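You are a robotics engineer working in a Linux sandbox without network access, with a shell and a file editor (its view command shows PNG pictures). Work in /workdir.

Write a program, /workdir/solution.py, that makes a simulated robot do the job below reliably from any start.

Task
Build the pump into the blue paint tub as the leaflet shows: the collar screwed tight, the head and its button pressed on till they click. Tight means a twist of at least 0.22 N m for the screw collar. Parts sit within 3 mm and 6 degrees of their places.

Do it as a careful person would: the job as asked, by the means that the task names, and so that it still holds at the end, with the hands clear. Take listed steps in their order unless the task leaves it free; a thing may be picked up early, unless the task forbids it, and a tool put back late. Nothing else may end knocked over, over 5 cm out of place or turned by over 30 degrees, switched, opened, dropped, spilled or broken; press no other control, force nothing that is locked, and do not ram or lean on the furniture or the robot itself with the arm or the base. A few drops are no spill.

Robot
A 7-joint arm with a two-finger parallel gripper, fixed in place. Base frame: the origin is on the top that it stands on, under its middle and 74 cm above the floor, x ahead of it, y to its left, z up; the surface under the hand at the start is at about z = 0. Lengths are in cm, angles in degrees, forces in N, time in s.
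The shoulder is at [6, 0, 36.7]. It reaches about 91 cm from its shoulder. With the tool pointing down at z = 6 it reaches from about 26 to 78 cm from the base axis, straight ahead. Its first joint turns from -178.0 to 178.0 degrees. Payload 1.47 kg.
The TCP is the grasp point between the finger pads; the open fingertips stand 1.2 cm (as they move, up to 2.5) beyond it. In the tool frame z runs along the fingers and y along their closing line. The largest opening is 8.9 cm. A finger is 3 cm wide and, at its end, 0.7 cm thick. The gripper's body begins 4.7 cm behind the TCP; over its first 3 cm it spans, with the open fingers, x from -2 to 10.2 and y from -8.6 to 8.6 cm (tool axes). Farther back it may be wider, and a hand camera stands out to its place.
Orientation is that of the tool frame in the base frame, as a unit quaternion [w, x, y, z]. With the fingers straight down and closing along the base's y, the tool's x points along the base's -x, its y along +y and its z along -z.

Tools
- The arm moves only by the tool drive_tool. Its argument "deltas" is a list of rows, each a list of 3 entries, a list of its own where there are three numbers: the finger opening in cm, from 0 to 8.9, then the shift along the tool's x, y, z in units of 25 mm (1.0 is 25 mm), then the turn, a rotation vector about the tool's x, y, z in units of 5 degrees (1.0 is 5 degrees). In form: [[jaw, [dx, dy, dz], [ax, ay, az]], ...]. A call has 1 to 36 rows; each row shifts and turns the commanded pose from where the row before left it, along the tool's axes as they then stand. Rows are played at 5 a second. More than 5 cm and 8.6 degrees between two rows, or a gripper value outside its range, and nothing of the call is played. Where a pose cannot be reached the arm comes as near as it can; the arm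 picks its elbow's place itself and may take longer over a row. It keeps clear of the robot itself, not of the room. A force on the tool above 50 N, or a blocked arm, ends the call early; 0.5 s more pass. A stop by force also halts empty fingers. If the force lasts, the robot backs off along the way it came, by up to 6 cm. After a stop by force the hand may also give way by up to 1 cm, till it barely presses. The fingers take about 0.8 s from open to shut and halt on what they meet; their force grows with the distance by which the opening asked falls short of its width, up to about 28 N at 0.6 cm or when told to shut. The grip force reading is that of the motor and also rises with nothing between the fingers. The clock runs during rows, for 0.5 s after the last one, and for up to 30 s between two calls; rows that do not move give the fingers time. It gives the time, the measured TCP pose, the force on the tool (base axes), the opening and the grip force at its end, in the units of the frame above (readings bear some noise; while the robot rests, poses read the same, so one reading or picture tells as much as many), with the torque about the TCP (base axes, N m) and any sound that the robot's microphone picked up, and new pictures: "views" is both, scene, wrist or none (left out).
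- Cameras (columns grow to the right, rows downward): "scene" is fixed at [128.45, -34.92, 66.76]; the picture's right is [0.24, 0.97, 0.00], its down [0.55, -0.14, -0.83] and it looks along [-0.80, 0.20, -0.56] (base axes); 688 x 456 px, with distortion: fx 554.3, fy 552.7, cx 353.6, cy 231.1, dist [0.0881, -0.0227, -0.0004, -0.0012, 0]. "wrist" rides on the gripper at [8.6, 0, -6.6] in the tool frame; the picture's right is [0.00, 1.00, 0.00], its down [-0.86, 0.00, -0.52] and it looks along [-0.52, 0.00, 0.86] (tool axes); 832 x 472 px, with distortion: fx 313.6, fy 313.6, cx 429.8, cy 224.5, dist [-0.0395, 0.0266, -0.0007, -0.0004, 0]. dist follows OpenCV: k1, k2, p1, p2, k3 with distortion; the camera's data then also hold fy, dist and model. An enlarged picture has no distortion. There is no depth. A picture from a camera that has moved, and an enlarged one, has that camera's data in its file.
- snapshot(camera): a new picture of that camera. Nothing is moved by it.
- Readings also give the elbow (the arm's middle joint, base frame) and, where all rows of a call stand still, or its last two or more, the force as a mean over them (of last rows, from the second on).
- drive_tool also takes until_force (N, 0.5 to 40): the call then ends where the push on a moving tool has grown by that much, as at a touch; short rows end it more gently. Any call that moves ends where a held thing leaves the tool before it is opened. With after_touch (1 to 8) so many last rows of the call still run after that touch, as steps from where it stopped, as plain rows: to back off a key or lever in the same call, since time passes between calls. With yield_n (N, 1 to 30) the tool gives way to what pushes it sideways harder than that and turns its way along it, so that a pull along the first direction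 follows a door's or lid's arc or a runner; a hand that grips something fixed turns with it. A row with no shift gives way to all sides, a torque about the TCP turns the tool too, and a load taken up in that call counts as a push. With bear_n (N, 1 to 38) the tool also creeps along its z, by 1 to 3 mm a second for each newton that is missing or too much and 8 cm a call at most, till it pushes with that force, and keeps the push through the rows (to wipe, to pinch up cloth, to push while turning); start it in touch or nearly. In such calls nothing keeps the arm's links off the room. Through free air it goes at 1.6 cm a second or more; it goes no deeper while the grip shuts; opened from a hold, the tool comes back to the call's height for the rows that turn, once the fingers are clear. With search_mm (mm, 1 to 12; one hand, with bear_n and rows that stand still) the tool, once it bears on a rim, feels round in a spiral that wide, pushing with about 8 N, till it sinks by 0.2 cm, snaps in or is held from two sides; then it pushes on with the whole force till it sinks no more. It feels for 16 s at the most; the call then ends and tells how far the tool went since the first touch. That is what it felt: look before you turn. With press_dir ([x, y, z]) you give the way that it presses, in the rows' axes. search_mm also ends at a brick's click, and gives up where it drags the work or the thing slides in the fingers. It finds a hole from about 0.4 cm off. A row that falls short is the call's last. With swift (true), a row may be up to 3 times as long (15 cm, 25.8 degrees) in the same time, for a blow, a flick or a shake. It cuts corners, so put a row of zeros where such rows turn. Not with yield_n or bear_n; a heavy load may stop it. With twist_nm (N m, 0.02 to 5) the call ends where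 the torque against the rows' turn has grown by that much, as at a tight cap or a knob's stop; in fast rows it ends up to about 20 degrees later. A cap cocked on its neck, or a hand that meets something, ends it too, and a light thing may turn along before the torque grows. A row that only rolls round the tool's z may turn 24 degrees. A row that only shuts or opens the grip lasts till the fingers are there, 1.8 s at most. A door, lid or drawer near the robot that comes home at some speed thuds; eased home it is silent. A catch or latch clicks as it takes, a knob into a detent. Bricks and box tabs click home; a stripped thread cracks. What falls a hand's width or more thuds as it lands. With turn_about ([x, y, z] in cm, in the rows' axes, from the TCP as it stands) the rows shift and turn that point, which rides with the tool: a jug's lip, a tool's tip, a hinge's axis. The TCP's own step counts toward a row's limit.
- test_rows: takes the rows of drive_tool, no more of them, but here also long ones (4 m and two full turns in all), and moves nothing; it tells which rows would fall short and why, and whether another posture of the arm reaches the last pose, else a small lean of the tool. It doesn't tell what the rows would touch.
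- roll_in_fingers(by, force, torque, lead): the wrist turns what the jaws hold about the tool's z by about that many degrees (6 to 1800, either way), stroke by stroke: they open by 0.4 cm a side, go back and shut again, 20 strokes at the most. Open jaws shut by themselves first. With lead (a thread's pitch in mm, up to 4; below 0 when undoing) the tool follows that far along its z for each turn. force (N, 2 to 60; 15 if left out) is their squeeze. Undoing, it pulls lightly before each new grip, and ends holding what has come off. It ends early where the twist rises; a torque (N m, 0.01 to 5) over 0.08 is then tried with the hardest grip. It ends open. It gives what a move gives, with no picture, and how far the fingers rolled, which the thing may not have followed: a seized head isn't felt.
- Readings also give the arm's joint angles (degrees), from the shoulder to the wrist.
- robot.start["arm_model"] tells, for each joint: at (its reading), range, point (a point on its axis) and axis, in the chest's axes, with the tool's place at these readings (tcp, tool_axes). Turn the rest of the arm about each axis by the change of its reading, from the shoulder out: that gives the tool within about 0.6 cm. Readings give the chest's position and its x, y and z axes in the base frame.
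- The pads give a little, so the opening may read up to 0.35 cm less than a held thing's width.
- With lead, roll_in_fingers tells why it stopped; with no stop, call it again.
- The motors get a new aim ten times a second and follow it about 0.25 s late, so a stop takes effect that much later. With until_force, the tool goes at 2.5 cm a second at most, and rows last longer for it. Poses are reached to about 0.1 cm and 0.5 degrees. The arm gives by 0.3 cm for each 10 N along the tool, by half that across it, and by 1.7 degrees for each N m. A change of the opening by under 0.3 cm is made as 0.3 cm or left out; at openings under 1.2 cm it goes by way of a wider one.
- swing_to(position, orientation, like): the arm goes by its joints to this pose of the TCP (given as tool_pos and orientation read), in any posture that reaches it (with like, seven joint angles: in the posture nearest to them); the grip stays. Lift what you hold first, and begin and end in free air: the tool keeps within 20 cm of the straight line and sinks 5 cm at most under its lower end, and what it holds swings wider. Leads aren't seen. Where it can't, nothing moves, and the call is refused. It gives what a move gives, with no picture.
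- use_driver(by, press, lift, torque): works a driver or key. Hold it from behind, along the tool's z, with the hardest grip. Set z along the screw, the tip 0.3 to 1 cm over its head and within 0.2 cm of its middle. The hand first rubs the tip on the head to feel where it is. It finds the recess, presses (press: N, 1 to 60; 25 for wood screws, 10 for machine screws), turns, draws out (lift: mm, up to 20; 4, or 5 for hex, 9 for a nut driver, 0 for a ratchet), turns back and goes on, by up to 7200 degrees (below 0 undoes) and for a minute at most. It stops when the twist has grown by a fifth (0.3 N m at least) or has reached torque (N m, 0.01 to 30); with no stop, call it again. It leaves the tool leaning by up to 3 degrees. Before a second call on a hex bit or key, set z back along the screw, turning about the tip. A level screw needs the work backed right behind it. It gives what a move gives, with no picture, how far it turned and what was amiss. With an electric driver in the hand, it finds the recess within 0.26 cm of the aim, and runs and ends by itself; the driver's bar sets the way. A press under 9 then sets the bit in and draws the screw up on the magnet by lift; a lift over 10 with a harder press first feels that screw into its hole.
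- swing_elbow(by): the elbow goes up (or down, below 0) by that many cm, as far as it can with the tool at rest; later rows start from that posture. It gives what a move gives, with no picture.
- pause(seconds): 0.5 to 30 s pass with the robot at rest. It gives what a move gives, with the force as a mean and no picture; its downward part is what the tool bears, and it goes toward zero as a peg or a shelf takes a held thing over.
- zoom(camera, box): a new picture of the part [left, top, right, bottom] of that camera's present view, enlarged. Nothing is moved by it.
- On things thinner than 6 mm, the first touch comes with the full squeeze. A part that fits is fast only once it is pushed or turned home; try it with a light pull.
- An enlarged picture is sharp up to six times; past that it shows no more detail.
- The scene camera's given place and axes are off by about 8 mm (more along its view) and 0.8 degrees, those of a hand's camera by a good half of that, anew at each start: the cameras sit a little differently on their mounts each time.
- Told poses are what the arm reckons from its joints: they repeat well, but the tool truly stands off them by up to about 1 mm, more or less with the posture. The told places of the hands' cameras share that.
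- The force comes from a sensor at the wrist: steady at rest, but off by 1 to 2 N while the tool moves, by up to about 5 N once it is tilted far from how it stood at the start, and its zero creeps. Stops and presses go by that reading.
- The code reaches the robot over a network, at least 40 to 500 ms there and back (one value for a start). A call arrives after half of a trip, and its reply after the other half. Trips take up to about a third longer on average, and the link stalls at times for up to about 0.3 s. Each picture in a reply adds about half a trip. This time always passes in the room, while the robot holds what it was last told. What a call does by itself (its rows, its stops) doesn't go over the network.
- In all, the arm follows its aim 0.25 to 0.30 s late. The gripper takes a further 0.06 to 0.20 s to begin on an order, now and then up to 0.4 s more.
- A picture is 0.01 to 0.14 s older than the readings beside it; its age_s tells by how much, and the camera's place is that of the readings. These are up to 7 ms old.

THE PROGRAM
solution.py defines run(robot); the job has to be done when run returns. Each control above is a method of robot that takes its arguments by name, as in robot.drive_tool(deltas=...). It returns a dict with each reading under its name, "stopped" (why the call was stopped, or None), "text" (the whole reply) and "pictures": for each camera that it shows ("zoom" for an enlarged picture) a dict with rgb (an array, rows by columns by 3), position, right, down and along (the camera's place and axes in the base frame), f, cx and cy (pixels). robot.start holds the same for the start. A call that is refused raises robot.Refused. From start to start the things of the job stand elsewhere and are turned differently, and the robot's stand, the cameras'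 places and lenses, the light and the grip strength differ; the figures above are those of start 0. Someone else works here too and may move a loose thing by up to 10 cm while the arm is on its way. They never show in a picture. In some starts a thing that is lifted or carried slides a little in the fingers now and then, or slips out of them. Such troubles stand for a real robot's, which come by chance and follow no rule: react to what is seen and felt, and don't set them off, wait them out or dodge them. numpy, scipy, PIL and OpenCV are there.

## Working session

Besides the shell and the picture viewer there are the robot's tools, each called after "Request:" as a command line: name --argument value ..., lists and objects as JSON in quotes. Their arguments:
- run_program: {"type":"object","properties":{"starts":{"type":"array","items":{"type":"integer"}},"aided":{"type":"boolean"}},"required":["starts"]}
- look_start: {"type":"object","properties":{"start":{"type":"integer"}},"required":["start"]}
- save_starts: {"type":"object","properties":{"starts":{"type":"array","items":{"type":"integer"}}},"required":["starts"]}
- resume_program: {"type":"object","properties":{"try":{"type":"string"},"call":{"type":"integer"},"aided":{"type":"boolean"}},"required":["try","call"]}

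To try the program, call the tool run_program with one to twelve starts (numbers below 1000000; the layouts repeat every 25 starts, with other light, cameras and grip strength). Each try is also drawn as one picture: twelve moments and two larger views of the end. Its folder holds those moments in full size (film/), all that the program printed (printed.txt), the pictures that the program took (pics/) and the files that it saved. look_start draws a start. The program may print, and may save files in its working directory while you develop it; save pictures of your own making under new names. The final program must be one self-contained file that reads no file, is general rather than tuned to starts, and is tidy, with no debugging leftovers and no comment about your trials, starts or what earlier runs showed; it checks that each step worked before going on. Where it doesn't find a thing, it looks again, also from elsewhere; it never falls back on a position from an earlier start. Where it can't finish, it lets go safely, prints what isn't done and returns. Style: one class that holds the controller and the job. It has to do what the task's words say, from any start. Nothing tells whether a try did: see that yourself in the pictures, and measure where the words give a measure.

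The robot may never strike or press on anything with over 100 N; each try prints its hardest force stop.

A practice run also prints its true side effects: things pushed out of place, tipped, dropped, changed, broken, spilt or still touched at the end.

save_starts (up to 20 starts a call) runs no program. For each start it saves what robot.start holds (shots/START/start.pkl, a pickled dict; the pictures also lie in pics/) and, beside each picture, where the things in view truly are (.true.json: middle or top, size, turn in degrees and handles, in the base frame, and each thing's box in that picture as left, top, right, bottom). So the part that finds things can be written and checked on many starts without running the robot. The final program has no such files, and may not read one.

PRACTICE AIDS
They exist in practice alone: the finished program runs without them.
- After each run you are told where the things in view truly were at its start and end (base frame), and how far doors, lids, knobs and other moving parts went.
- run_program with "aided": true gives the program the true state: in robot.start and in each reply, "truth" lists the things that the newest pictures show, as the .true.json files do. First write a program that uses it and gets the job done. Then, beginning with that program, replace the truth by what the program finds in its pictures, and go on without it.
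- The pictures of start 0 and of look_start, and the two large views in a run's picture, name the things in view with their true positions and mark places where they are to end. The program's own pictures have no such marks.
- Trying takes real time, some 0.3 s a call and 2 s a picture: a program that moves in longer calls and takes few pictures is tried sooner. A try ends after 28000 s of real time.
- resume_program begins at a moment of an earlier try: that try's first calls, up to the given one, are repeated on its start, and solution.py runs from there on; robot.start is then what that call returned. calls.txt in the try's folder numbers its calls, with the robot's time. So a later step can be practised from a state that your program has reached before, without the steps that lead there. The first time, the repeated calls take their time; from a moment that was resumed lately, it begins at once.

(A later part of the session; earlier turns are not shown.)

Request:
run_program --starts '[111,112,113,114,115,116,117,118]'

```text
start 111: the program ran to its end; ended at 822 s after 602 calls; force stops 0; side effects: none; picture: runs/048_start111/film.png
truly, at the start (base frame, cm): blue paint tub middle [62.2, -8.8, 7.5], turned 44.0 degrees; pump barrel middle [28.0, 6.3, 1.5], turned -27.0 degrees; valve ball middle [47.0, 27.7, 0.7], turned 27.0 degrees; pump spring middle [56.8, -23.6, 2.0], turned -52.0 degrees; pump piston middle [32.4, -13.6, 4.3], turned -92.0 degrees; guide bush middle [72.7, -40.2, 1.0], turned -64.0 degrees; lock sleeve middle [47.5, -9.9, 1.3], turned -15.0 degrees; screw collar middle [45.5, 1.5, 1.5], turned 54.0 degrees; pump head middle [76.3, -25.2, 5.6], turned 34.0 degrees; blue button middle [42.1, 21.7, 0.9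], turned -35.0 degrees; leaflet middle [70.1, 10.9, 13.3], turned -45.0 degrees; well rack middle [38.2, 5.7, 2.4], turned -45.0 degrees; cordless table lamp middle [70.7, 63.6, 28.0], turned 135.0 degrees
truly, at the end (base frame, cm): blue paint tub middle [62.3, -8.7, 7.5], turned 31.0 degrees; lock sleeve middle [62.5, -8.8, 17.9], turned -60.0 degrees; screw collar middle [62.3, -8.7, 15.1], turned 94.0 degrees; pump head middle [64.1, -11.5, 21.3], turned 31.0 degrees; blue button middle [62.5, -8.9, 23.4], turned -169.0 degrees; leaflet middle [70.1, 10.9, 13.3], turned -45.0 degrees; peg rack middle [67.8, -26.9, 2.7], turned -56.0 degrees; well rack middle [38.2, 5.7, 2.4], turned -45.0 degrees
setback: the spring slipped in the fingers or out of them
The pump is built in.

start 112: the program ran to its end; ended at 802 s after 621 calls; force stops 0; side effects: none; picture: runs/048_start112/film.png
truly, at the start (base frame, cm): blue paint tub middle [57.8, -6.6, 7.5], turned 137.0 degrees; pump barrel middle [36.4, -8.9, 1.5], turned -21.0 degrees; valve ball middle [27.0, 4.5, 0.7], turned 54.0 degrees; pump spring middle [40.5, -34.3, 2.0], turned -152.0 degrees; pump piston middle [46.1, 0.5, 4.3], turned -133.0 degrees; guide bush middle [78.9, -28.0, 1.0], turned 165.0 degrees; lock sleeve middle [82.4, -21.4, 1.3], turned -22.0 degrees; screw collar middle [45.2, -16.4, 1.5], turned -127.0 degrees; pump head middle [73.4, -15.7, 5.6], turned 49.0 degrees; blue button middle [24.3, -4.9, 0.9], turned 30.0 degrees; well rack middle [38.2, 5.7, 2.4], turned -45.0 degrees
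truly, at the end (base frame, cm): blue paint tub middle [57.9, -6.5, 7.5], turned 131.0 degrees; lock sleeve middle [57.9, -6.4, 17.9], turned -114.0 degrees; screw collar middle [57.9, -6.5, 15.1], turned 123.0 degrees; pump head middle [60.2, -4.4, 21.3], turned 130.0 degrees; blue button middle [57.8, -6.4, 23.4], turned 119.0 degrees; leaflet middle [78.4, 2.6, 13.3], turned -45.0 degrees; well rack middle [38.2, 5.7, 2.4], turned -45.0 degrees; peg rack middle [65.8, -19.9, 2.7], turned -41.0 degrees
setback: the arm was stopped on its way (the held thing left the tool; the commanded pose is now the measured one)
The pump is built in.

start 113: the program ran to its end; ended at 869 s after 578 calls; force stops 0; side effects: none; picture: runs/048_start113/film.png
truly, at the start (base frame, cm): blue paint tub middle [44.8, 18.5, 7.5], turned -7.0 degrees; pump barrel middle [57.5, 24.3, 1.5], turned -178.0 degrees; valve ball middle [57.9, 8.0, 0.7], turned 94.0 degrees; pump spring middle [49.9, -1.5, 2.0], turned 83.0 degrees; pump piston middle [31.1, 19.2, 5.1], turned 98.0 degrees; guide bush middle [53.0, -9.9, 1.0], turned 10.0 degrees; lock sleeve middle [75.2, -0.3, 1.3], turned -23.0 degrees; screw collar middle [26.7, 26.8, 1.5], turned 152.0 degrees; pump head middle [72.5, 25.9, 5.6], turned 85.0 degrees; blue button middle [17.8, 11.9, 0.9], turned 73.0 degrees
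truly, at the end (base frame, cm): blue paint tub middle [44.8, 18.5, 7.5], turned -12.0 degrees; lock sleeve middle [44.9, 18.4, 17.9], turned -51.0 degrees; screw collar middle [44.8, 18.5, 15.1], turned -116.0 degrees; pump head middle [44.3, 15.3, 21.3], turned -11.0 degrees; blue button middle [44.9, 18.4, 23.4], turned 41.0 degrees; well rack middle [28.8, 10.0, 2.4], turned 1.0 degrees; leaflet middle [48.0, 42.7, 13.3], turned 0.0 degrees
The pump is built in.

start 114: the program ran to its end; ended at 740 s after 551 calls; force stops 0; side effects: none; picture: runs/048_start114/film.png
truly, at the start (base frame, cm): blue paint tub middle [37.8, 16.4, 7.5], turned 61.0 degrees; pump barrel middle [55.0, 25.1, 1.5], turned -149.0 degrees; valve ball middle [30.3, 30.3, 0.7], turned 177.0 degrees; pump spring middle [73.3, 17.5, 2.0], turned 169.0 degrees; pump piston middle [50.4, 11.3, 4.3], turned 90.0 degrees; guide bush middle [44.7, 32.9, 1.0], turned 26.0 degrees; lock sleeve middle [43.3, 2.7, 1.3], turned -13.0 degrees; screw collar middle [13.1, 31.8, 1.5], turned -58.0 degrees; pump head middle [69.6, 26.7, 5.6], turned 85.0 degrees; blue button middle [38.8, 30.6, 0.9], turned 18.0 degrees; leaflet middle [43.0, 47.7, 13.3], turned 0.0 degrees; well rack middle [23.0, 21.0, 2.4], turned 0.0 degrees
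truly, at the end (base frame, cm): blue paint tub middle [37.7, 16.4, 7.5], turned 57.0 degrees; lock sleeve middle [37.7, 16.4, 17.9], turned -43.0 degrees; screw collar middle [37.7, 16.4, 15.1], turned 8.0 degrees; pump head middle [40.3, 14.7, 21.3], turned 58.0 degrees; blue button middle [37.6, 16.4, 23.4], turned -58.0 degrees; well rack middle [23.0, 21.0, 2.4], turned 0.0 degrees; leaflet middle [43.0, 47.7, 13.3], turned 0.0 degrees
The pump is built in.

start 115: the program ran to its end; ended at 784 s after 572 calls; force stops 0; side effects: none; picture: runs/048_start115/film.png
truly, at the start (base frame, cm): blue paint tub middle [50.3, -15.6, 7.5], turned -52.0 degrees; pump barrel middle [34.6, -7.0, 1.7], turned -134.0 degrees; valve ball middle [40.9, 2.7, 1.5], turned -168.0 degrees; pump spring middle [41.2, -5.0, 2.0], turned 54.0 degrees; pump piston middle [26.3, 9.0, 4.3], turned -161.0 degrees; guide bush middle [62.0, -10.3, 1.0], turned -165.0 degrees; lock sleeve middle [67.4, -33.6, 1.3], turned -45.0 degrees; screw collar middle [50.2, 4.1, 1.5], turned 31.0 degrees; pump head middle [74.4, -20.8, 5.6], turned 48.0 degrees; blue button middle [34.3, 13.4, 0.9], turned -43.0 degrees; well rack middle [37.6, 4.3, 2.4], turned -48.0 degrees; leaflet middle [72.3, 6.6, 13.3], turned -49.0 degrees
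truly, at the end (base frame, cm): blue paint tub middle [50.4, -15.6, 7.5], turned -56.0 degrees; lock sleeve middle [50.4, -15.6, 17.9], turned -106.0 degrees; screw collar middle [50.4, -15.6, 15.1], turned 110.0 degrees; pump head middle [47.8, -17.4, 21.3], turned -56.0 degrees; blue button middle [50.4, -15.6, 23.4], turned -166.0 degrees; well rack middle [37.6, 4.3, 2.4], turned -48.0 degrees
The pump is built in.

start 116: the program ran to its end; ended at 825 s after 560 calls; force stops 0; side effects: none; picture: runs/048_start116/film.png
truly, at the start (base frame, cm): blue paint tub middle [48.0, 30.9, 7.5], turned -152.0 degrees; pump barrel middle [2.0, 34.1, 1.5], turned -67.0 degrees; valve ball middle [34.7, 14.1, 0.7], turned -78.0 degrees; pump spring middle [50.3, 10.3, 2.0], turned 99.0 degrees; pump piston middle [21.8, 22.5, 5.1], turned 135.0 degrees; guide bush middle [73.6, 22.4, 1.0], turned 93.0 degrees; lock sleeve middle [65.9, 11.5, 1.3], turned -179.0 degrees; screw collar middle [42.6, 12.4, 1.5], turned -96.0 degrees; pump head middle [66.2, 34.0, 5.6], turned 90.0 degrees; blue button middle [7.2, 27.7, 0.9], turned 45.0 degrees
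truly, at the end (base frame, cm): blue paint tub middle [47.9, 30.9, 7.5], turned -155.0 degrees; lock sleeve middle [47.9, 30.9, 17.9], turned -134.0 degrees; screw collar middle [47.9, 30.9, 15.1], turned 180.0 degrees; pump head middle [46.6, 33.8, 21.3], turned -156.0 degrees; blue button middle [47.9, 30.9, 23.4], turned 75.0 degrees; leaflet middle [42.7, 52.5, 13.3], turned 0.0 degrees; well rack middle [24.7, 26.1, 2.4], turned 3.0 degrees; peg rack middle [63.0, 25.9, 2.7], turned 0.0 degrees
The pump is built in.

start 117: the program ran to its end; ended at 912 s after 598 calls; force stops 0; side effects: none; picture: runs/048_start117/film.png
truly, at the start (base frame, cm): blue paint tub middle [44.8, 8.4, 7.5], turned -89.0 degrees; pump barrel middle [23.5, 11.1, 1.5], turned -93.0 degrees; valve ball middle [38.8, 37.0, 0.7], turned 2.0 degrees; pump spring middle [53.8, 29.5, 2.0], turned 174.0 degrees; pump piston middle [24.5, 23.3, 5.1], turned 78.0 degrees; guide bush middle [45.7, 28.6, 1.0], turned 106.0 degrees; lock sleeve middle [41.9, 21.4, 1.3], turned -24.0 degrees; screw collar middle [13.9, 41.2, 1.5], turned 133.0 degrees; pump head middle [71.2, 34.4, 5.6], turned 102.0 degrees; blue button middle [32.0, 26.1, 0.9], turned -157.0 degrees
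truly, at the end (base frame, cm): blue paint tub middle [44.7, 8.4, 7.5], turned -90.0 degrees; lock sleeve middle [44.7, 8.3, 17.9], turned -115.0 degrees; screw collar middle [44.7, 8.4, 15.1], turned -162.0 degrees; pump head middle [41.6, 8.2, 21.3], turned -89.0 degrees; blue button middle [44.8, 8.3, 23.4], turned 129.0 degrees
The pump is built in.

start 118: the program ran to its end; ended at 991 s after 640 calls; force stops 0; side effects: none; picture: runs/048_start118/film.png
truly, at the start (base frame, cm): blue paint tub middle [41.8, 29.7, 7.5], turned -5.0 degrees; pump barrel middle [30.9, 42.9, 1.5], turned 62.0 degrees; valve ball middle [5.6, 30.1, 0.7], turned 174.0 degrees; pump spring middle [55.0, 20.6, 2.0], turned -86.0 degrees; pump piston middle [13.3, 51.2, 4.3], turned 79.0 degrees; guide bush middle [55.4, 32.5, 1.0], turned -163.0 degrees; lock sleeve middle [78.3, 14.5, 1.3], turned 145.0 degrees; screw collar middle [43.6, 7.6, 1.5], turned 159.0 degrees; pump head middle [67.3, 41.3, 5.6], turned 111.0 degrees; blue button middle [37.2, 17.7, 0.9], turned -54.0 degrees; leaflet middle [43.0, 57.7, 13.3], turned 0.0 degrees; well rack middle [23.0, 31.0, 2.4], turned 0.0 degrees; cordless table lamp middle [5.0, 95.0, 28.0], turned 180.0 degrees
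truly, at the end (base frame, cm): blue paint tub middle [41.8, 29.7, 7.5], turned -7.0 degrees; lock sleeve middle [41.6, 29.7, 17.9], turned 103.0 degrees; screw collar middle [41.8, 29.7, 15.1], turned -44.0 degrees; pump head middle [41.2, 26.6, 21.3], turned -7.0 degrees; blue button middle [41.6, 29.7, 23.4], turned 157.0 degrees; well rack middle [23.0, 31.0, 2.4], turned 0.0 degrees
setback: the piston stuck on its way down
setback: the collar is no longer where it was
The pump is built in.
```

View /workdir/runs/048_start111/film.png

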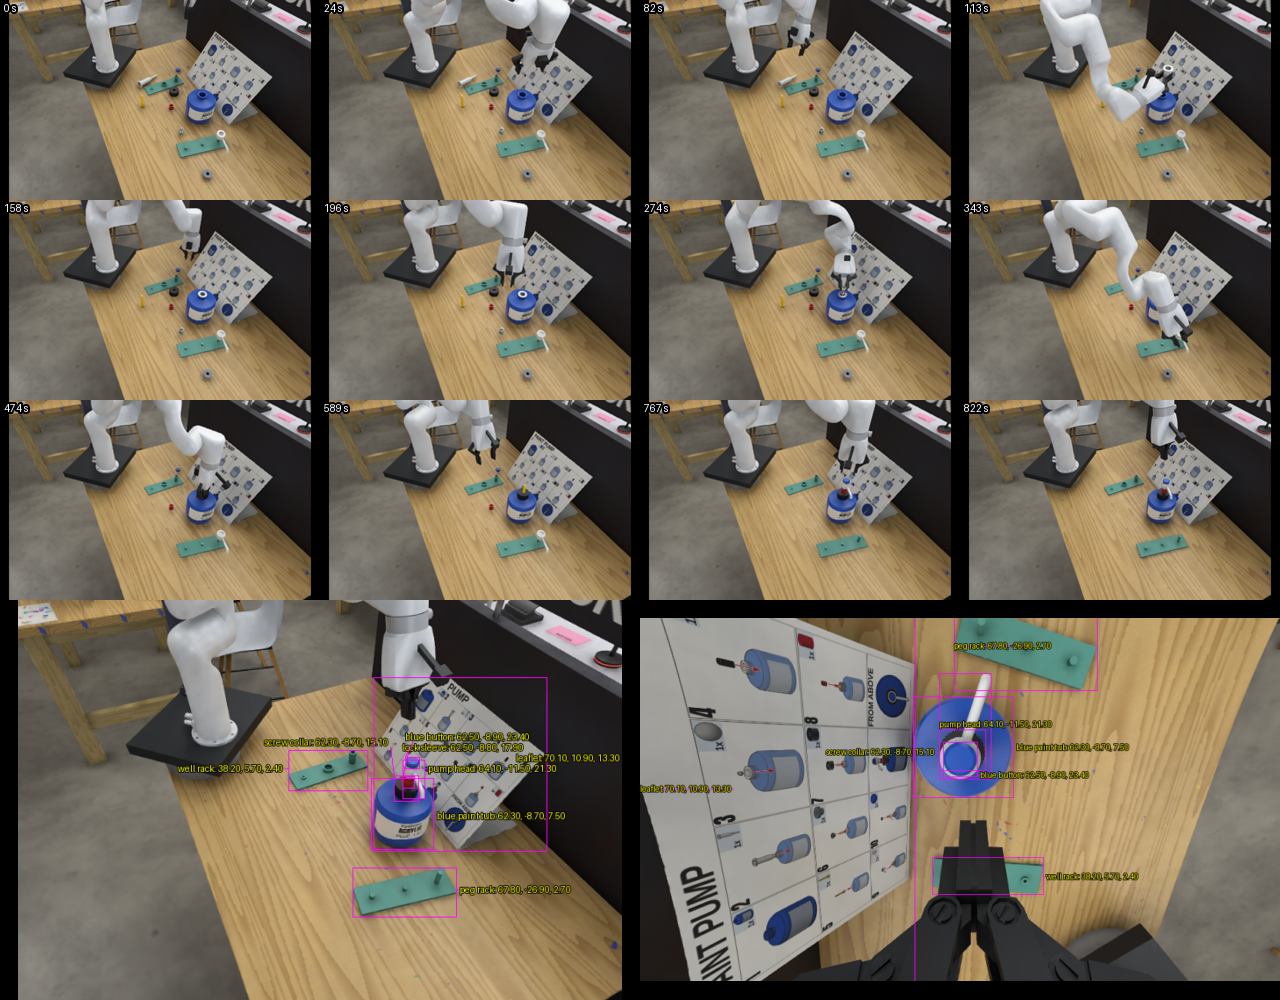

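View /workdir/runs/048_start118/film.png

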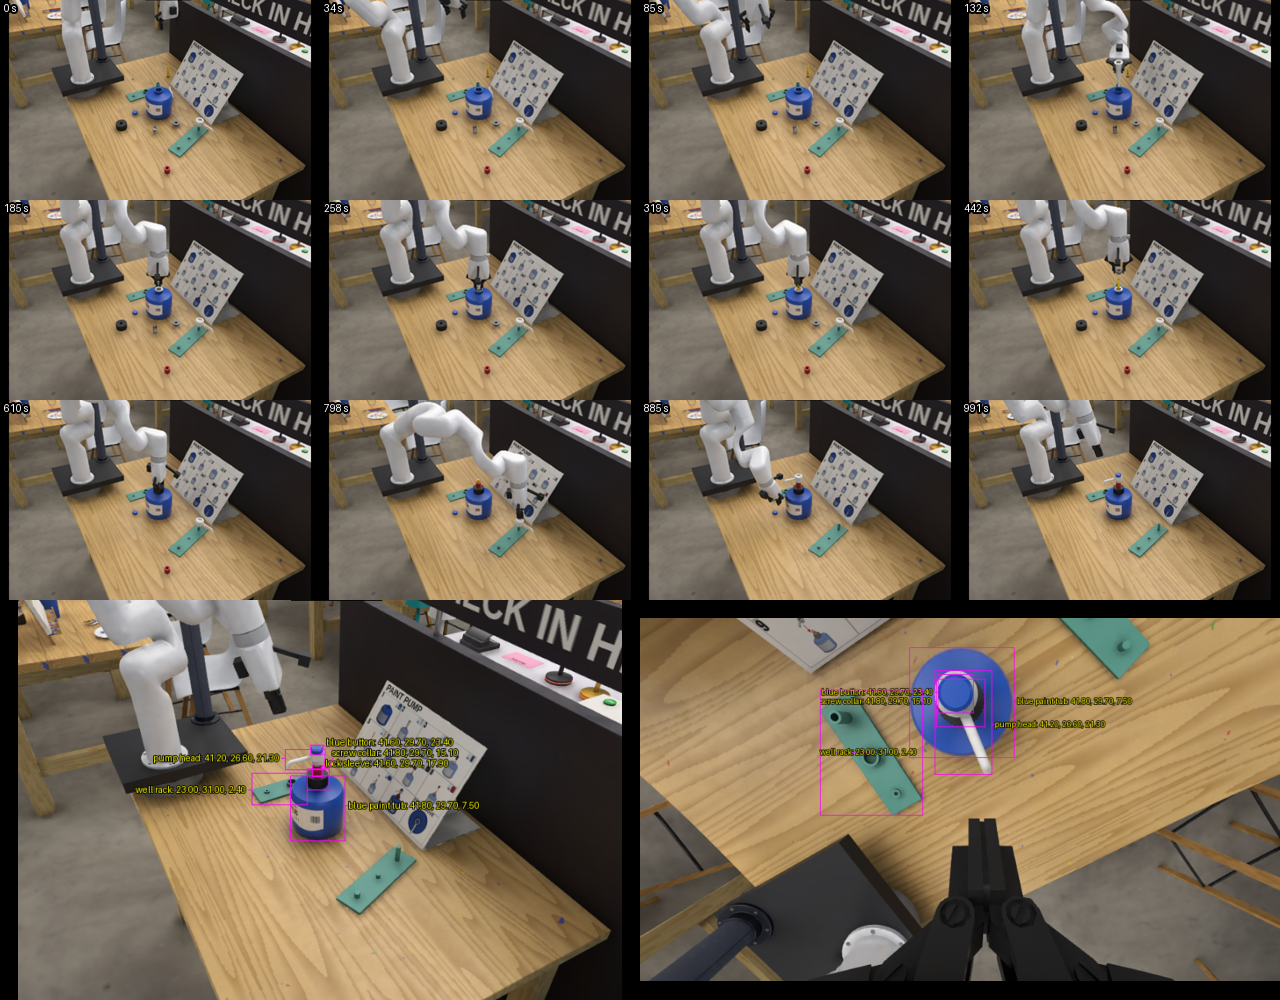

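```bash
cd /workdir && ls runs/048_start111 && sed -n 330,800p solution.py
```

```text
calls.txt
film
film.png
pics
printed.txt
solution.py
        self.clicked |= any(word in str(reply.get("heard")) for word in ("snap", "click"))
        if self.held:
            self.things[self.held] = self.tool @ self.hold
        return reply

    def drive(self, rows, **stops):
        """Plays rows of (shift, turn) in the tool's axes; tells whether something stopped them."""
        deltas = [[self.opening, (shift / 2.5).tolist(), (turn / 5).tolist()] for shift, turn in np.array(rows, float)]
        self.note(self.robot.drive_tool(deltas=deltas, **stops))
        self.check_hold()
        return bool(self.reading["stopped"])

    def check_hold(self):
        if self.held and abs(self.reading["gripper_width"] - self.width) > 0.4:
            raise Setback(f"the {self.held} slipped in the fingers or out of them")

    def glide(self, target, speed=10, **stops):
        """Moves the tool in a straight line at a speed (cm/s); tells whether something stopped it."""
        shift, turn = target[:3, 3] - self.tool[:3, 3], turn_between(self.tool, target)
        count = int(np.ceil(max(np.linalg.norm(shift) / (speed / 5), np.linalg.norm(turn) / 7, 0.1)))
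        axes = (pose(turn=np.outer(np.arange(count) / count, turn)) @ self.tool)[:, :3, :3]
        rows = np.array([shift, turn]) @ axes / count
        return any(self.drive(rows[first:first + 36], **stops) for first in range(0, count, 36))

    def settle(self, target):
        """Moves the tool to a pose and takes up what is left; tells whether something stopped it."""
        for _ in range(3):
            off = np.linalg.norm(target[:3, 3] - self.tool[:3, 3]), np.linalg.norm(turn_between(self.tool, target))
            if off[0] < 0.04 and off[1] < 0.3:
                break
            if self.glide(target):
                return True
        return False

    def set_fingers(self, opening):
        self.opening = float(np.clip(opening, 0, 8.9))
        self.drive([STILL, STILL])

    def ways_out(self, angles):
        """Ways from a posture into free air, as lists of postures: none, up, back, aside, and with the arm drawn in."""
        def lifted(start, by):
            return start + by * np.array([0, -1, 0, 0, 0, np.cos(np.radians(start[4])), 0])

        tool = self.chain(angles[None])[0][0]
        shifts = np.vstack([10 * UP, -12 * tool[:3, 2], 5 * level(np.arange(0, 360, 45.0)) + 4 * UP])
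        above, behind, *around = self.postures(pose(shifts) @ tool, angles)[0]
        halfway = (angles + around) / 2
        aside = around[np.argmax(self.path_room(np.array(around)) + 2 * self.path_room(halfway))]
        drawn_in = np.r_[angles[0], DRAWN_IN, angles[6]]
        ways = [[], [lifted(angles, 10)], [lifted(angles, 22)], [above], [behind], [aside], [lifted(angles, 38)],
                [above, lifted(above, 22)], [aside, lifted(aside, 22)], [behind, drawn_in], [above, drawn_in],
                [aside, drawn_in]]
        low, high = self.model["range"].T
        return [way for way in ways if all(np.all((stop > low + 1) & (stop < high - 1)) for stop in way)]

    def route(self, goal):
        """Postures on a clear way to a posture: straight by the joints, or with the arm raised in between."""
        ends = np.array([self.angles, goal])
        tips, room_at_ends = self.chain(ends)[0][:, :3, 3], self.path_room(ends)

        @functools.lru_cache(None)
        def leg(start, end):
            path = np.linspace(start, end, int(abs(np.subtract(end, start)).max() / 2.5) + 3)
            return self.path_room(path), np.linalg.norm(self.chain(path)[0][:, None, :3, 3] - tips, axis=2)

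        pairs = itertools.product(enumerate(self.ways_out(self.angles)), enumerate(self.ways_out(goal)))
        pairs = sorted(pairs, key=lambda pair: pair[0][0] + pair[1][0])
        routes = [away + back[::-1] + [goal] for (_, away), (_, back) in pairs]
        for margin, growth in ((2.5, 0.1), (1.2, 0.03), (0.5, 0.0)):
            for stops in routes:
                legs = (leg(tuple(start), tuple(end)) for start, end in zip([self.angles] + stops, stops))
                if all(np.all(room > np.minimum(margin, (room_at_ends - 0.2 + growth * apart).min(1)))
                       for room, apart in legs):
                    return stops
        return None

    def swing_once(self, frame, angles):
        """One swing by the joints to a pose and its posture; tells whether the robot took it."""
        turn = np.roll(Rotation.from_matrix(frame[:3, :3]).as_quat(), 1).tolist()
        try:
            self.note(self.robot.swing_to(position=frame[:3, 3].tolist(), orientation=turn, like=angles.tolist()))
        except self.robot.Refused:
            return False
        if self.reading["stopped"]:
            raise Setback(f"the arm was stopped on its way ({self.reading['stopped']})")
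        self.check_hold()
        return True

    def swing(self, stops, target):
        """Swings the arm through free air by these postures to a pose; tells whether it got there.

        A swing that is long, or that the robot refuses, is split in two.
        """
        path = list(stops)
        for _ in range(60):
            length = abs(path[0] - self.angles)
            frame = target if len(path) == 1 else self.chain(path[0][None])[0][0]
            if length[:6].max() < 75 and self.swing_once(frame, path[0]):
                path.pop(0)
            elif length.max() > 50:
                path.insert(0, (path[0] + self.angles) / 2)
            else:
                break
            if not path:
                self.note(self.robot.pause(seconds=0.5))
                return True
        return False

    def travel_to_best(self, frames, angles, cost):
        """Takes the tool to the cheapest of some poses that it has a clear way to."""
        for index in np.argsort(cost)[:min(8, np.isfinite(cost).sum())]:
            stops = self.route(angles[index])
            if stops and self.swing(stops, frames[index]):
                return
        raise Setback("no clear way for the arm")

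    def travel(self, target, angles):
        self.travel_to_best([target], [angles], np.zeros(1))

    # Shapes

    @staticmethod
    def distance(shape, points):
        """The distance of points (in the shape's frame) from the shape; below 0 inside it."""
        least = np.inf
        for piece in shape:
            local = (points - piece["frame"][:3, 3]) @ piece["frame"][:3, :3]
            if "profile" in piece:
                cell = np.stack([local[..., 2] + 1, np.hypot(local[..., 0], local[..., 1])], -1) / GRAIN
                nearest = np.clip(cell + 0.5, 0, np.array(piece["depth"].shape) - 1).astype(int)
                beyond = np.maximum(np.linalg.norm(cell - nearest, axis=-1) - 1, 0)
                gap = piece["depth"][nearest[..., 0], nearest[..., 1]] + 0.9 * GRAIN * beyond
            else:
                across = (local[..., 1:] @ piece["normals"].T - (piece["section"] * piece["normals"]).sum(1)).max(-1)
                along = abs(local[..., 0]) - piece["half"]
                gap = np.where((across > 0) & (along > 0), np.hypot(across, along), np.maximum(across, along))
            least = np.minimum(least, gap)
        return least

    @staticmethod
    def placed(shape, frame):
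        return [dict(piece, frame=frame @ piece["frame"]) for piece in shape]

    @staticmethod
    def skin(piece, count=24):
        """Rings of points round a piece, one ring for each corner of its outline (prisms: one ring in all)."""
        if "profile" in piece:
            angle = np.linspace(0, 2 * np.pi, count, endpoint=False)
            radius, height = piece["profile"].T[:, :, None]
            rings = np.stack([radius * np.cos(angle), radius * np.sin(angle), height + 0 * angle], -1)
        else:
            rings = np.array([[(x, y, z) for y, z in piece["section"]] for x in (-piece["half"], piece["half"])])
        return moved(piece["frame"], rings)

    def middle(self, shape):
        """The centre and the radius of a ball round the shape."""
        points = np.vstack([self.skin(piece, 8).reshape(-1, 3) for piece in shape])
        centre = (points.min(0) + points.max(0)) / 2
        return centre, np.linalg.norm(points - centre, axis=1).max()

    def centre_of(self, name, frame=None):
        return moved(self.things[name] if frame is None else frame, self.middle(SHAPES[name])[0])[0]

    def top_of(self, name):
        return self.skin(SHAPES[name][0])[..., 2].max()

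    def outline(self, shape, eye, screens=()):
        """Points on the edges of a placed shape that an eye sees past the screens, and the edges' directions."""
        points, ways = [], []

        def line(frame, start, end, gap):
            count = int(np.clip(np.linalg.norm(end - start) / gap, 2, 40))
            points.append(moved(frame, start + np.outer((np.arange(count) + 0.5) / count, end - start)))
            ways.append(np.tile(frame[:3, :3] @ unit(end - start), (count, 1)))

        def circle(frame, radius, height):
            angle = np.linspace(0, 2 * np.pi, int(np.clip(30 * radius, 24, 90)), endpoint=False)
            points.append(moved(frame, level_ring(angle) * radius + UP * height))
            ways.append(level_ring(angle + np.pi / 2) @ frame[:3, :3].T)

        def level_ring(angle):
            return np.stack([np.cos(angle), np.sin(angle), 0 * angle], -1)

        for piece in shape:
            frame = piece["frame"]
            if "section" in piece:
                left, right = self.skin(dict(piece, frame=pose()))
                for k in range(len(left)):
                    for start, end in ((left[k], right[k]), (left[k], left[k - 1]), (right[k], right[k - 1])):
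                        if np.linalg.norm(end - start) > 1:
                            line(frame, start, end, 0.6)
            elif piece["profile"] is SHAPES["ball"][0]["profile"]:
                centre = moved(frame, 0.65 * UP)[0]
                circle(self.pointing(centre, eye - centre), 0.65, 0.02)
            else:
                x, y, z = (eye - frame[:3, 3]) @ frame[:3, :3]
                profile = piece["profile"]
                for k, (radius, height) in enumerate(profile):
                    if radius > 0 and k not in piece["smooth"]:
                        circle(frame, radius, height)
                    out, rise = profile[min(k + 1, len(profile) - 1)] - profile[k]
                    grazing = (rise * radius + out * (z - height)) / (rise * np.hypot(x, y) + 1e-9)
                    if rise > 0.2 and abs(grazing) < 1:
                        for way in level_ring(np.arctan2(y, x) + np.array([1, -1]) * np.arccos(grazing)):
                            line(frame, way * radius + UP * height, way * (radius + out) + UP * (height + rise), 0.2)
        points, ways = np.vstack(points), np.vstack(ways)
        rays = unit(eye - points)[:, None]
        near = points[:, None] + rays * np.r_[0.08:1:0.08, 1:4:0.2, 4:16:0.6][:, None]
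        seen = self.distance(shape, near).min(1) > -0.03
        seen &= ~self.blocked(screens, points, eye)
        return points[seen], ways[seen]

    def blocked(self, screens, points, eyes):
        """Which of the lines of sight from points to eyes pass through one of the screens."""
        points, eyes = np.broadcast_arrays(points, eyes)
        length = 0.93 * np.linalg.norm(eyes - points, axis=1)
        ways, hidden = unit(eyes - points), np.zeros(len(points), bool)
        for piece in screens:
            frame = piece["frame"]
            if "profile" in piece:
                size = piece["profile"].max(0) * [1, 0.5]
                offset = moved(frame, size[1] * UP) - points
                near = np.linalg.norm(np.cross(offset, ways), axis=1) < np.hypot(*size)
                steps = (offset * ways).sum(1)[near, None] + np.linspace(-1, 1, 40) * np.hypot(*size)
                along = points[near, None] + ways[near, None] * steps.clip(0.08, length[near, None])[..., None]
                hidden[near] |= self.distance([piece], along).min(1) < -0.03
            else:
                normals = np.vstack([np.insert(piece["normals"], 0, 0, 1), [[1, 0, 0], [-1, 0, 0]]]) @ frame[:3, :3].T
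                limits = np.r_[(piece["section"] * piece["normals"]).sum(1), piece["half"], piece["half"]] - 0.03
                rates = ways @ normals.T + 1e-9
                cuts = (limits - (points - frame[:3, 3]) @ normals.T) / rates
                entry = np.where(rates < 0, cuts, 0.08).max(1)
                hidden |= entry < np.where(rates > 0, cuts, length[:, None]).min(1)
        return hidden

    @staticmethod
    def pointing(origin, axis):
        """A frame with its z along the axis and its x level."""
        axis = unit(axis)
        side = unit(np.cross(UP, axis)) if abs(axis[2]) < 0.99999 else np.array([1.0, 0, 0])
        frame = pose(origin)
        frame[:3, :3] = np.stack([side, np.cross(axis, side), axis], 1)
        return frame

    # Pictures

    def view_of(self, camera, picture):
        left, _, right = np.linalg.svd(np.array([picture["right"], picture["down"], picture["along"]]).T)
        told = pose(picture["position"])
        told[:3, :3] = left @ right
        smooth = cv2.GaussianBlur(np.asarray(picture["rgb"], np.float32), (0, 0), 0.9)
        return dict(camera=camera, told=told, f=picture["f"], centre=np.array([picture["cx"], picture["cy"]]),
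                    rgb=smooth, tone=np.sqrt(smooth + 8) * 24, hand=[])

    def lens(self, view):
        return view["told"] @ self.mounts[view["camera"]]

    def project(self, view, points):
        lens = self.lens(view)
        local = (points - lens[:3, 3]) @ lens[:3, :3]
        return local[..., :2] / np.maximum(local[..., 2:], 0.5) * view["f"] + view["centre"]

    def cast(self, view, pixels, height):
        """Where the rays through pixels meet the level plane at a height."""
        lens = self.lens(view)
        flat = (np.asarray(pixels, float) - view["centre"]) / view["f"]
        rays = flat @ lens[:3, :2].T + lens[:3, 2]
        return lens[:3, 3] + rays * (height - lens[2, 3]) / np.minimum(rays[..., 2:], -1e-3)

    def scale(self, view, point):
        """Pixels to the cm at a point."""
        lens = self.lens(view)
        return view["f"] / max((point - lens[:3, 3]) @ lens[:3, 2], 0.5)

    @staticmethod
    def sample(image, pixels):
        pixels = np.asarray(pixels, np.float32)
        return cv2.remap(image, pixels[..., 0], pixels[..., 1], cv2.INTER_LINEAR, borderMode=cv2.BORDER_REPLICATE)

    @staticmethod
    def within(view, pixels, border=3):
        return np.all((pixels > border) & (pixels < np.array(view["rgb"].shape[1::-1]) - 1 - border), -1)

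    def silhouette(self, view, shape, size=None, origin=(0, 0)):
        """The pixels that a placed shape covers."""
        mask = np.zeros(size or view["rgb"].shape[:2], np.uint8)
        lens = self.lens(view)
        for piece in shape:
            rings = self.skin(piece)
            for pair in zip(rings, rings[1:]):
                points = np.vstack(pair)
                depth = (points - lens[:3, 3]) @ lens[:3, 2] - 1
                ahead, behind = points[depth > 0], points[depth <= 0]
                if len(ahead) and len(behind):
                    share = depth[depth > 0, None] / (depth[depth > 0, None] - depth[depth <= 0])
                    cuts = ahead[:, None] + (behind - ahead[:, None]) * share[..., None]
                    ahead = np.vstack([ahead, cuts.reshape(-1, 3)])
                if len(ahead):
                    corners = np.round((self.project(view, ahead) - origin) * 8).astype(np.int32)
                    cv2.fillConvexPoly(mask, cv2.convexHull(corners), 1, shift=3)
        return mask > 0

    def edge_points(self, view, shape, screens):
        """The shape's edge points in a picture: in space, in pixels, and their normals in pixels."""
        points, ways = self.outline(shape, self.lens(view)[:3, 3], [*screens, *view["hand"]])
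        pixels = self.project(view, points)
        along = unit(self.project(view, points + 0.01 * ways) - pixels)
        keep = self.within(view, pixels)
        return points[keep], pixels[keep], along[keep, ::-1] * [1, -1]

    def nearest_edges(self, view, pixels, normals, reach):
        """How far along each normal the picture has an edge, and how plain that edge is (0 to 1)."""
        steps = np.arange(-reach - 1.5, reach + 1.51, 0.5)
        line = pixels[:, None] + normals[:, None] * steps[:, None]
        side = normals[:, None, ::-1] * [1.5, -1.5]
        tones = sum(self.sample(view["tone"], line + k * side) for k in (-1, 0, 1)) / 3
        slope, steps = np.linalg.norm(tones[:, 2:] - tones[:, :-2], axis=2), steps[2:-2]
        before, here, after = slope[:, :-2], slope[:, 1:-1], slope[:, 2:]
        merit = np.sqrt(here) * ((here >= before) & (here >= after)) * np.exp(-0.6 * (steps / reach) ** 2)
        best = np.arange(len(pixels)), merit.argmax(1)
        bend = np.minimum(before[best] - 2 * here[best] + after[best], -1e-6)
        offset = steps[best[1]] + np.clip(0.25 * (before[best] - after[best]) / bend, -0.5, 0.5)
        return offset, np.clip((here[best] - 2.5) / 5, 0, 1) * (merit[best] > 0)

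    def best_shift(self, view, pixels, normals, reach):
        """The shift (pixels) that lays the edge points best on the picture's edges."""
        step = max(1.0, reach / 14)
        tone = cv2.GaussianBlur(view["tone"], (0, 0), 0.6 * step)
        slopes = [cv2.Sobel(tone, cv2.CV_32F, *order) * step / 8 for order in ((1, 0), (0, 1))]
        span = np.arange(-np.ceil(reach / step), np.ceil(reach / step) + 1) * step
        shifts = np.array([s for s in itertools.product(span, span) if np.hypot(*s) <= reach + step])
        thin = slice(None, None, len(pixels) // 200 + 1)
        spots = pixels[thin, None] + shifts
        across = sum(self.sample(slope, spots) * normals[thin, k, None, None] for k, slope in enumerate(slopes))
        return shifts[np.tanh(np.linalg.norm(across, axis=2) / 14).mean(0).argmax()]

    def fit(self, shape, frame, views, play, slack=0.5, screens=(), axes=np.eye(3), mount_play=None):
        """Lays a shape on the edges in the views, from a guess at its pose.

        play tells how far the guess may be off in its three shifts and three turns (along axes), and slack how far
        off it may look in a picture. With mount_play the camera's mount is corrected too.
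        """
        own_centre = self.middle(shape)[0]
        weight = 1 / np.r_[play, np.zeros(6) if mount_play is None else mount_play].clip(1e-5) ** 2
        total = np.zeros(12)
        for reach in ([None] if slack else []) + [0.25, 0.15, 0.08, 0.05, 0.04]:
            centre = moved(frame, own_centre)[0]
            rows, misses, trusts = [], [], []
            for view in views:
                points, pixels, normals = self.edge_points(view, self.placed(shape, frame), screens)
                if len(points) < 8:
                    continue
                lens, scale = self.lens(view), self.scale(view, centre)
                if reach is None:
                    offset = normals @ self.best_shift(view, pixels, normals, slack * scale)
                    trust = np.ones(len(points))
                else:
                    offset, trust = self.nearest_edges(view, pixels, normals, max(2.0, reach * scale))
                local = (points - lens[:3, 3]) @ lens[:3, :3]
                pull = np.c_[normals, -(normals * local[:, :2]).sum(1) / local[:, 2]] * view["f"] / local[:, 2:] / scale
                push = pull @ lens[:3, :3].T
                rows.append(np.c_[push @ axes, np.radians(np.cross(points - centre, push)) @ axes,
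                                  -pull, -np.radians(np.cross(local, pull))])
                misses.append(offset / scale)
                trusts.append(trust)
            if not rows:
                break
            rows, misses, trusts = np.vstack(rows), np.concatenate(misses), np.concatenate(trusts)
            step = np.zeros(12)
            for round_ in range(5):
                width = (reach or 1) * (1 if round_ == 0 else 0.35)
                trust = trusts / (1 + ((misses - rows @ step) / width) ** 2) / (0.04 + (reach or 0.3) / 2) ** 2
                system = (rows.T * trust) @ rows + np.diag(weight)
                step = np.linalg.solve(system, rows.T @ (trust * misses) - weight * total)
            total += step
            frame = pose(centre + axes @ step[:3], axes @ step[3:6]) @ pose(-centre) @ frame
            if mount_play is not None:
                self.mounts[views[0]["camera"]] = self.mounts[views[0]["camera"]] @ pose(step[6:9], step[9:])
        return frame

    def support(self, shape, frame, views, screens=()):
        """The share of a shape's edges that the pictures show where it is thought to be."""
        hits = [np.zeros(4)]
        for view in views:
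            points, pixels, normals = self.edge_points(view, self.placed(shape, frame), screens)
            if len(points):
                scale = self.scale(view, points.mean(0))
                offset, trust = self.nearest_edges(view, pixels, normals, max(2.0, 0.06 * scale))
                hits.append(trust * (abs(offset) < max(1.0, 0.04 * scale)))
        return float(np.concatenate(hits).mean())

    # Finding things

    @staticmethod
    def tints(view):
        """Each pixel's colour and lightness against those of the table's wood."""
        if "tints" not in view:
            red, green, blue = np.moveaxis(np.log(view["rgb"] + 6), 2, 0)
            tints = np.stack([red - green - 0.21, blue - green + 0.45, green - np.median(green)], -1)
            for spread in (0.2, 0.1):
                wood = (abs(tints[..., 0]) < 0.6 * spread) & (abs(tints[..., 1]) < spread)
                tints -= np.median(tints[wood], 0) if wood.mean() > 0.03 else 0
            wood &= tints[..., 2] > -0.6
            small = cv2.resize(np.dstack([tints[..., 2] * wood, wood]).astype(np.float32), None, fx=1 / 8, fy=1 / 8,
                               interpolation=cv2.INTER_AREA)
            around = cv2.resize(cv2.GaussianBlur(small, (0, 0), 4), wood.shape[::-1])
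            tints[..., 2] -= around[..., 0] / (around[..., 1] + 0.02)
            view["tints"] = cv2.split(tints)
        return view["tints"]

    def likeness(self, view, colour):
        """How much each pixel is of a colour, from 0 to 1."""
        margins = [np.minimum(tint - low, high - tint) for tint, (low, high) in zip(self.tints(view), COLOURS[colour])]
        return np.clip(np.min(margins, 0) / 0.06 + 0.5, 0, 1)

    def ground(self, view):
        if "ground" not in view:
            view["ground"] = np.maximum(self.likeness(view, "wood"), self.likeness(view, "green"))
        return view["ground"]

    def lowest(self, name, frame):
        return min(moved(frame, self.skin(piece).reshape(-1, 3))[:, 2].min() for piece in SHAPES[name])

    def rests(self, name):
        """The poses in which a thing can rest at the origin, but for a turn about the vertical."""
        frames = [pose(turn=(lean, 0, 0)) for lean in LOOKS[name][2]]
        frames = [raised(frame, -self.lowest(name, frame)) for frame in frames]
        return frames + [pose(ON_PEG * UP, (0, 3, 0))] * (name == "head")

    def spot(self, name, view, known):
        """Likely poses of a thing in one picture, as (score, pose), from its colour and its outline."""
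        colour, thickness, _ = LOOKS[name]
        shape = SHAPES[name]
        centre, size = self.middle(shape)
        height, width = view["rgb"].shape[:2]
        scale = self.scale(view, self.cast(view, (width / 2, height / 2), centre[2]))
        shrink = min(1.0, max(9 / thickness, 18 / size) / scale)
        open_ = ~self.silhouette(view, known + view["hand"])
        like = self.likeness(view, colour)
        ground = self.ground(view) * (1 - like)
        layers = np.dstack([like, 1 - 0.5 * ground - 0.5 * (1 - like), like * 0 + 1]) * open_[..., None]
        layers = cv2.resize(layers, None, fx=shrink, fy=shrink, interpolation=cv2.INTER_AREA)
        small = dict(view, f=view["f"] * shrink, centre=(view["centre"] + 0.5) * shrink - 0.5)
        blur = 0.3 * thickness * scale * shrink
        blob = cv2.GaussianBlur(layers[..., 0], (0, 0), blur)
        blob *= cv2.GaussianBlur(layers[..., 2] - layers[..., 1], (0, 0), 3 * blur) + 0.1
        peaks = np.argwhere((blob == cv2.dilate(blob, np.ones((int(4 * blur) | 1,) * 2))) & (blob > 0.12))
        found = []
        for row, column in sorted(peaks, key=lambda peak: -blob[tuple(peak)])[:6]:
            for rest in self.rests(name):
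                def trial(yaw, rest=rest, pixel=(column, row)):
                    return *self.match(shape, spin(yaw) @ rest, small, layers, np.array(pixel)), yaw
                if len(shape) == 1 and abs(rest[2, 2]) > 0.999:
                    found.append(trial(0.0)[:2])
                    continue
                coarse = sorted(map(trial, np.arange(0, 360, 20.0)), key=lambda each: -each[0])
                for best in coarse[:2] if coarse[0][0] > 0.2 else []:
                    for step in (8, 4, 2):
                        pixel = np.round(self.project(small, moved(best[1], centre))[0]).astype(int)
                        trials = [trial(best[2] + k * step, rest, pixel) for k in (-1, 0, 1)]
                        best = max(trials, key=lambda each: each[0])
                    found.append(best[:2])
        return sorted((each for each in found if each[0] > 0.25), key=lambda each: -each[0])

    def match(self, shape, frame, view, layers, pixel):
        """Slides a shape's silhouette about a pixel to where its colour fills it and the table surrounds it."""
        centre, size = self.middle(shape)
        centre = moved(frame, centre)[0]
        there = self.cast(view, pixel, centre[2])
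        if np.hypot(*there[:2]) > 130:
            return 0.0, frame
```

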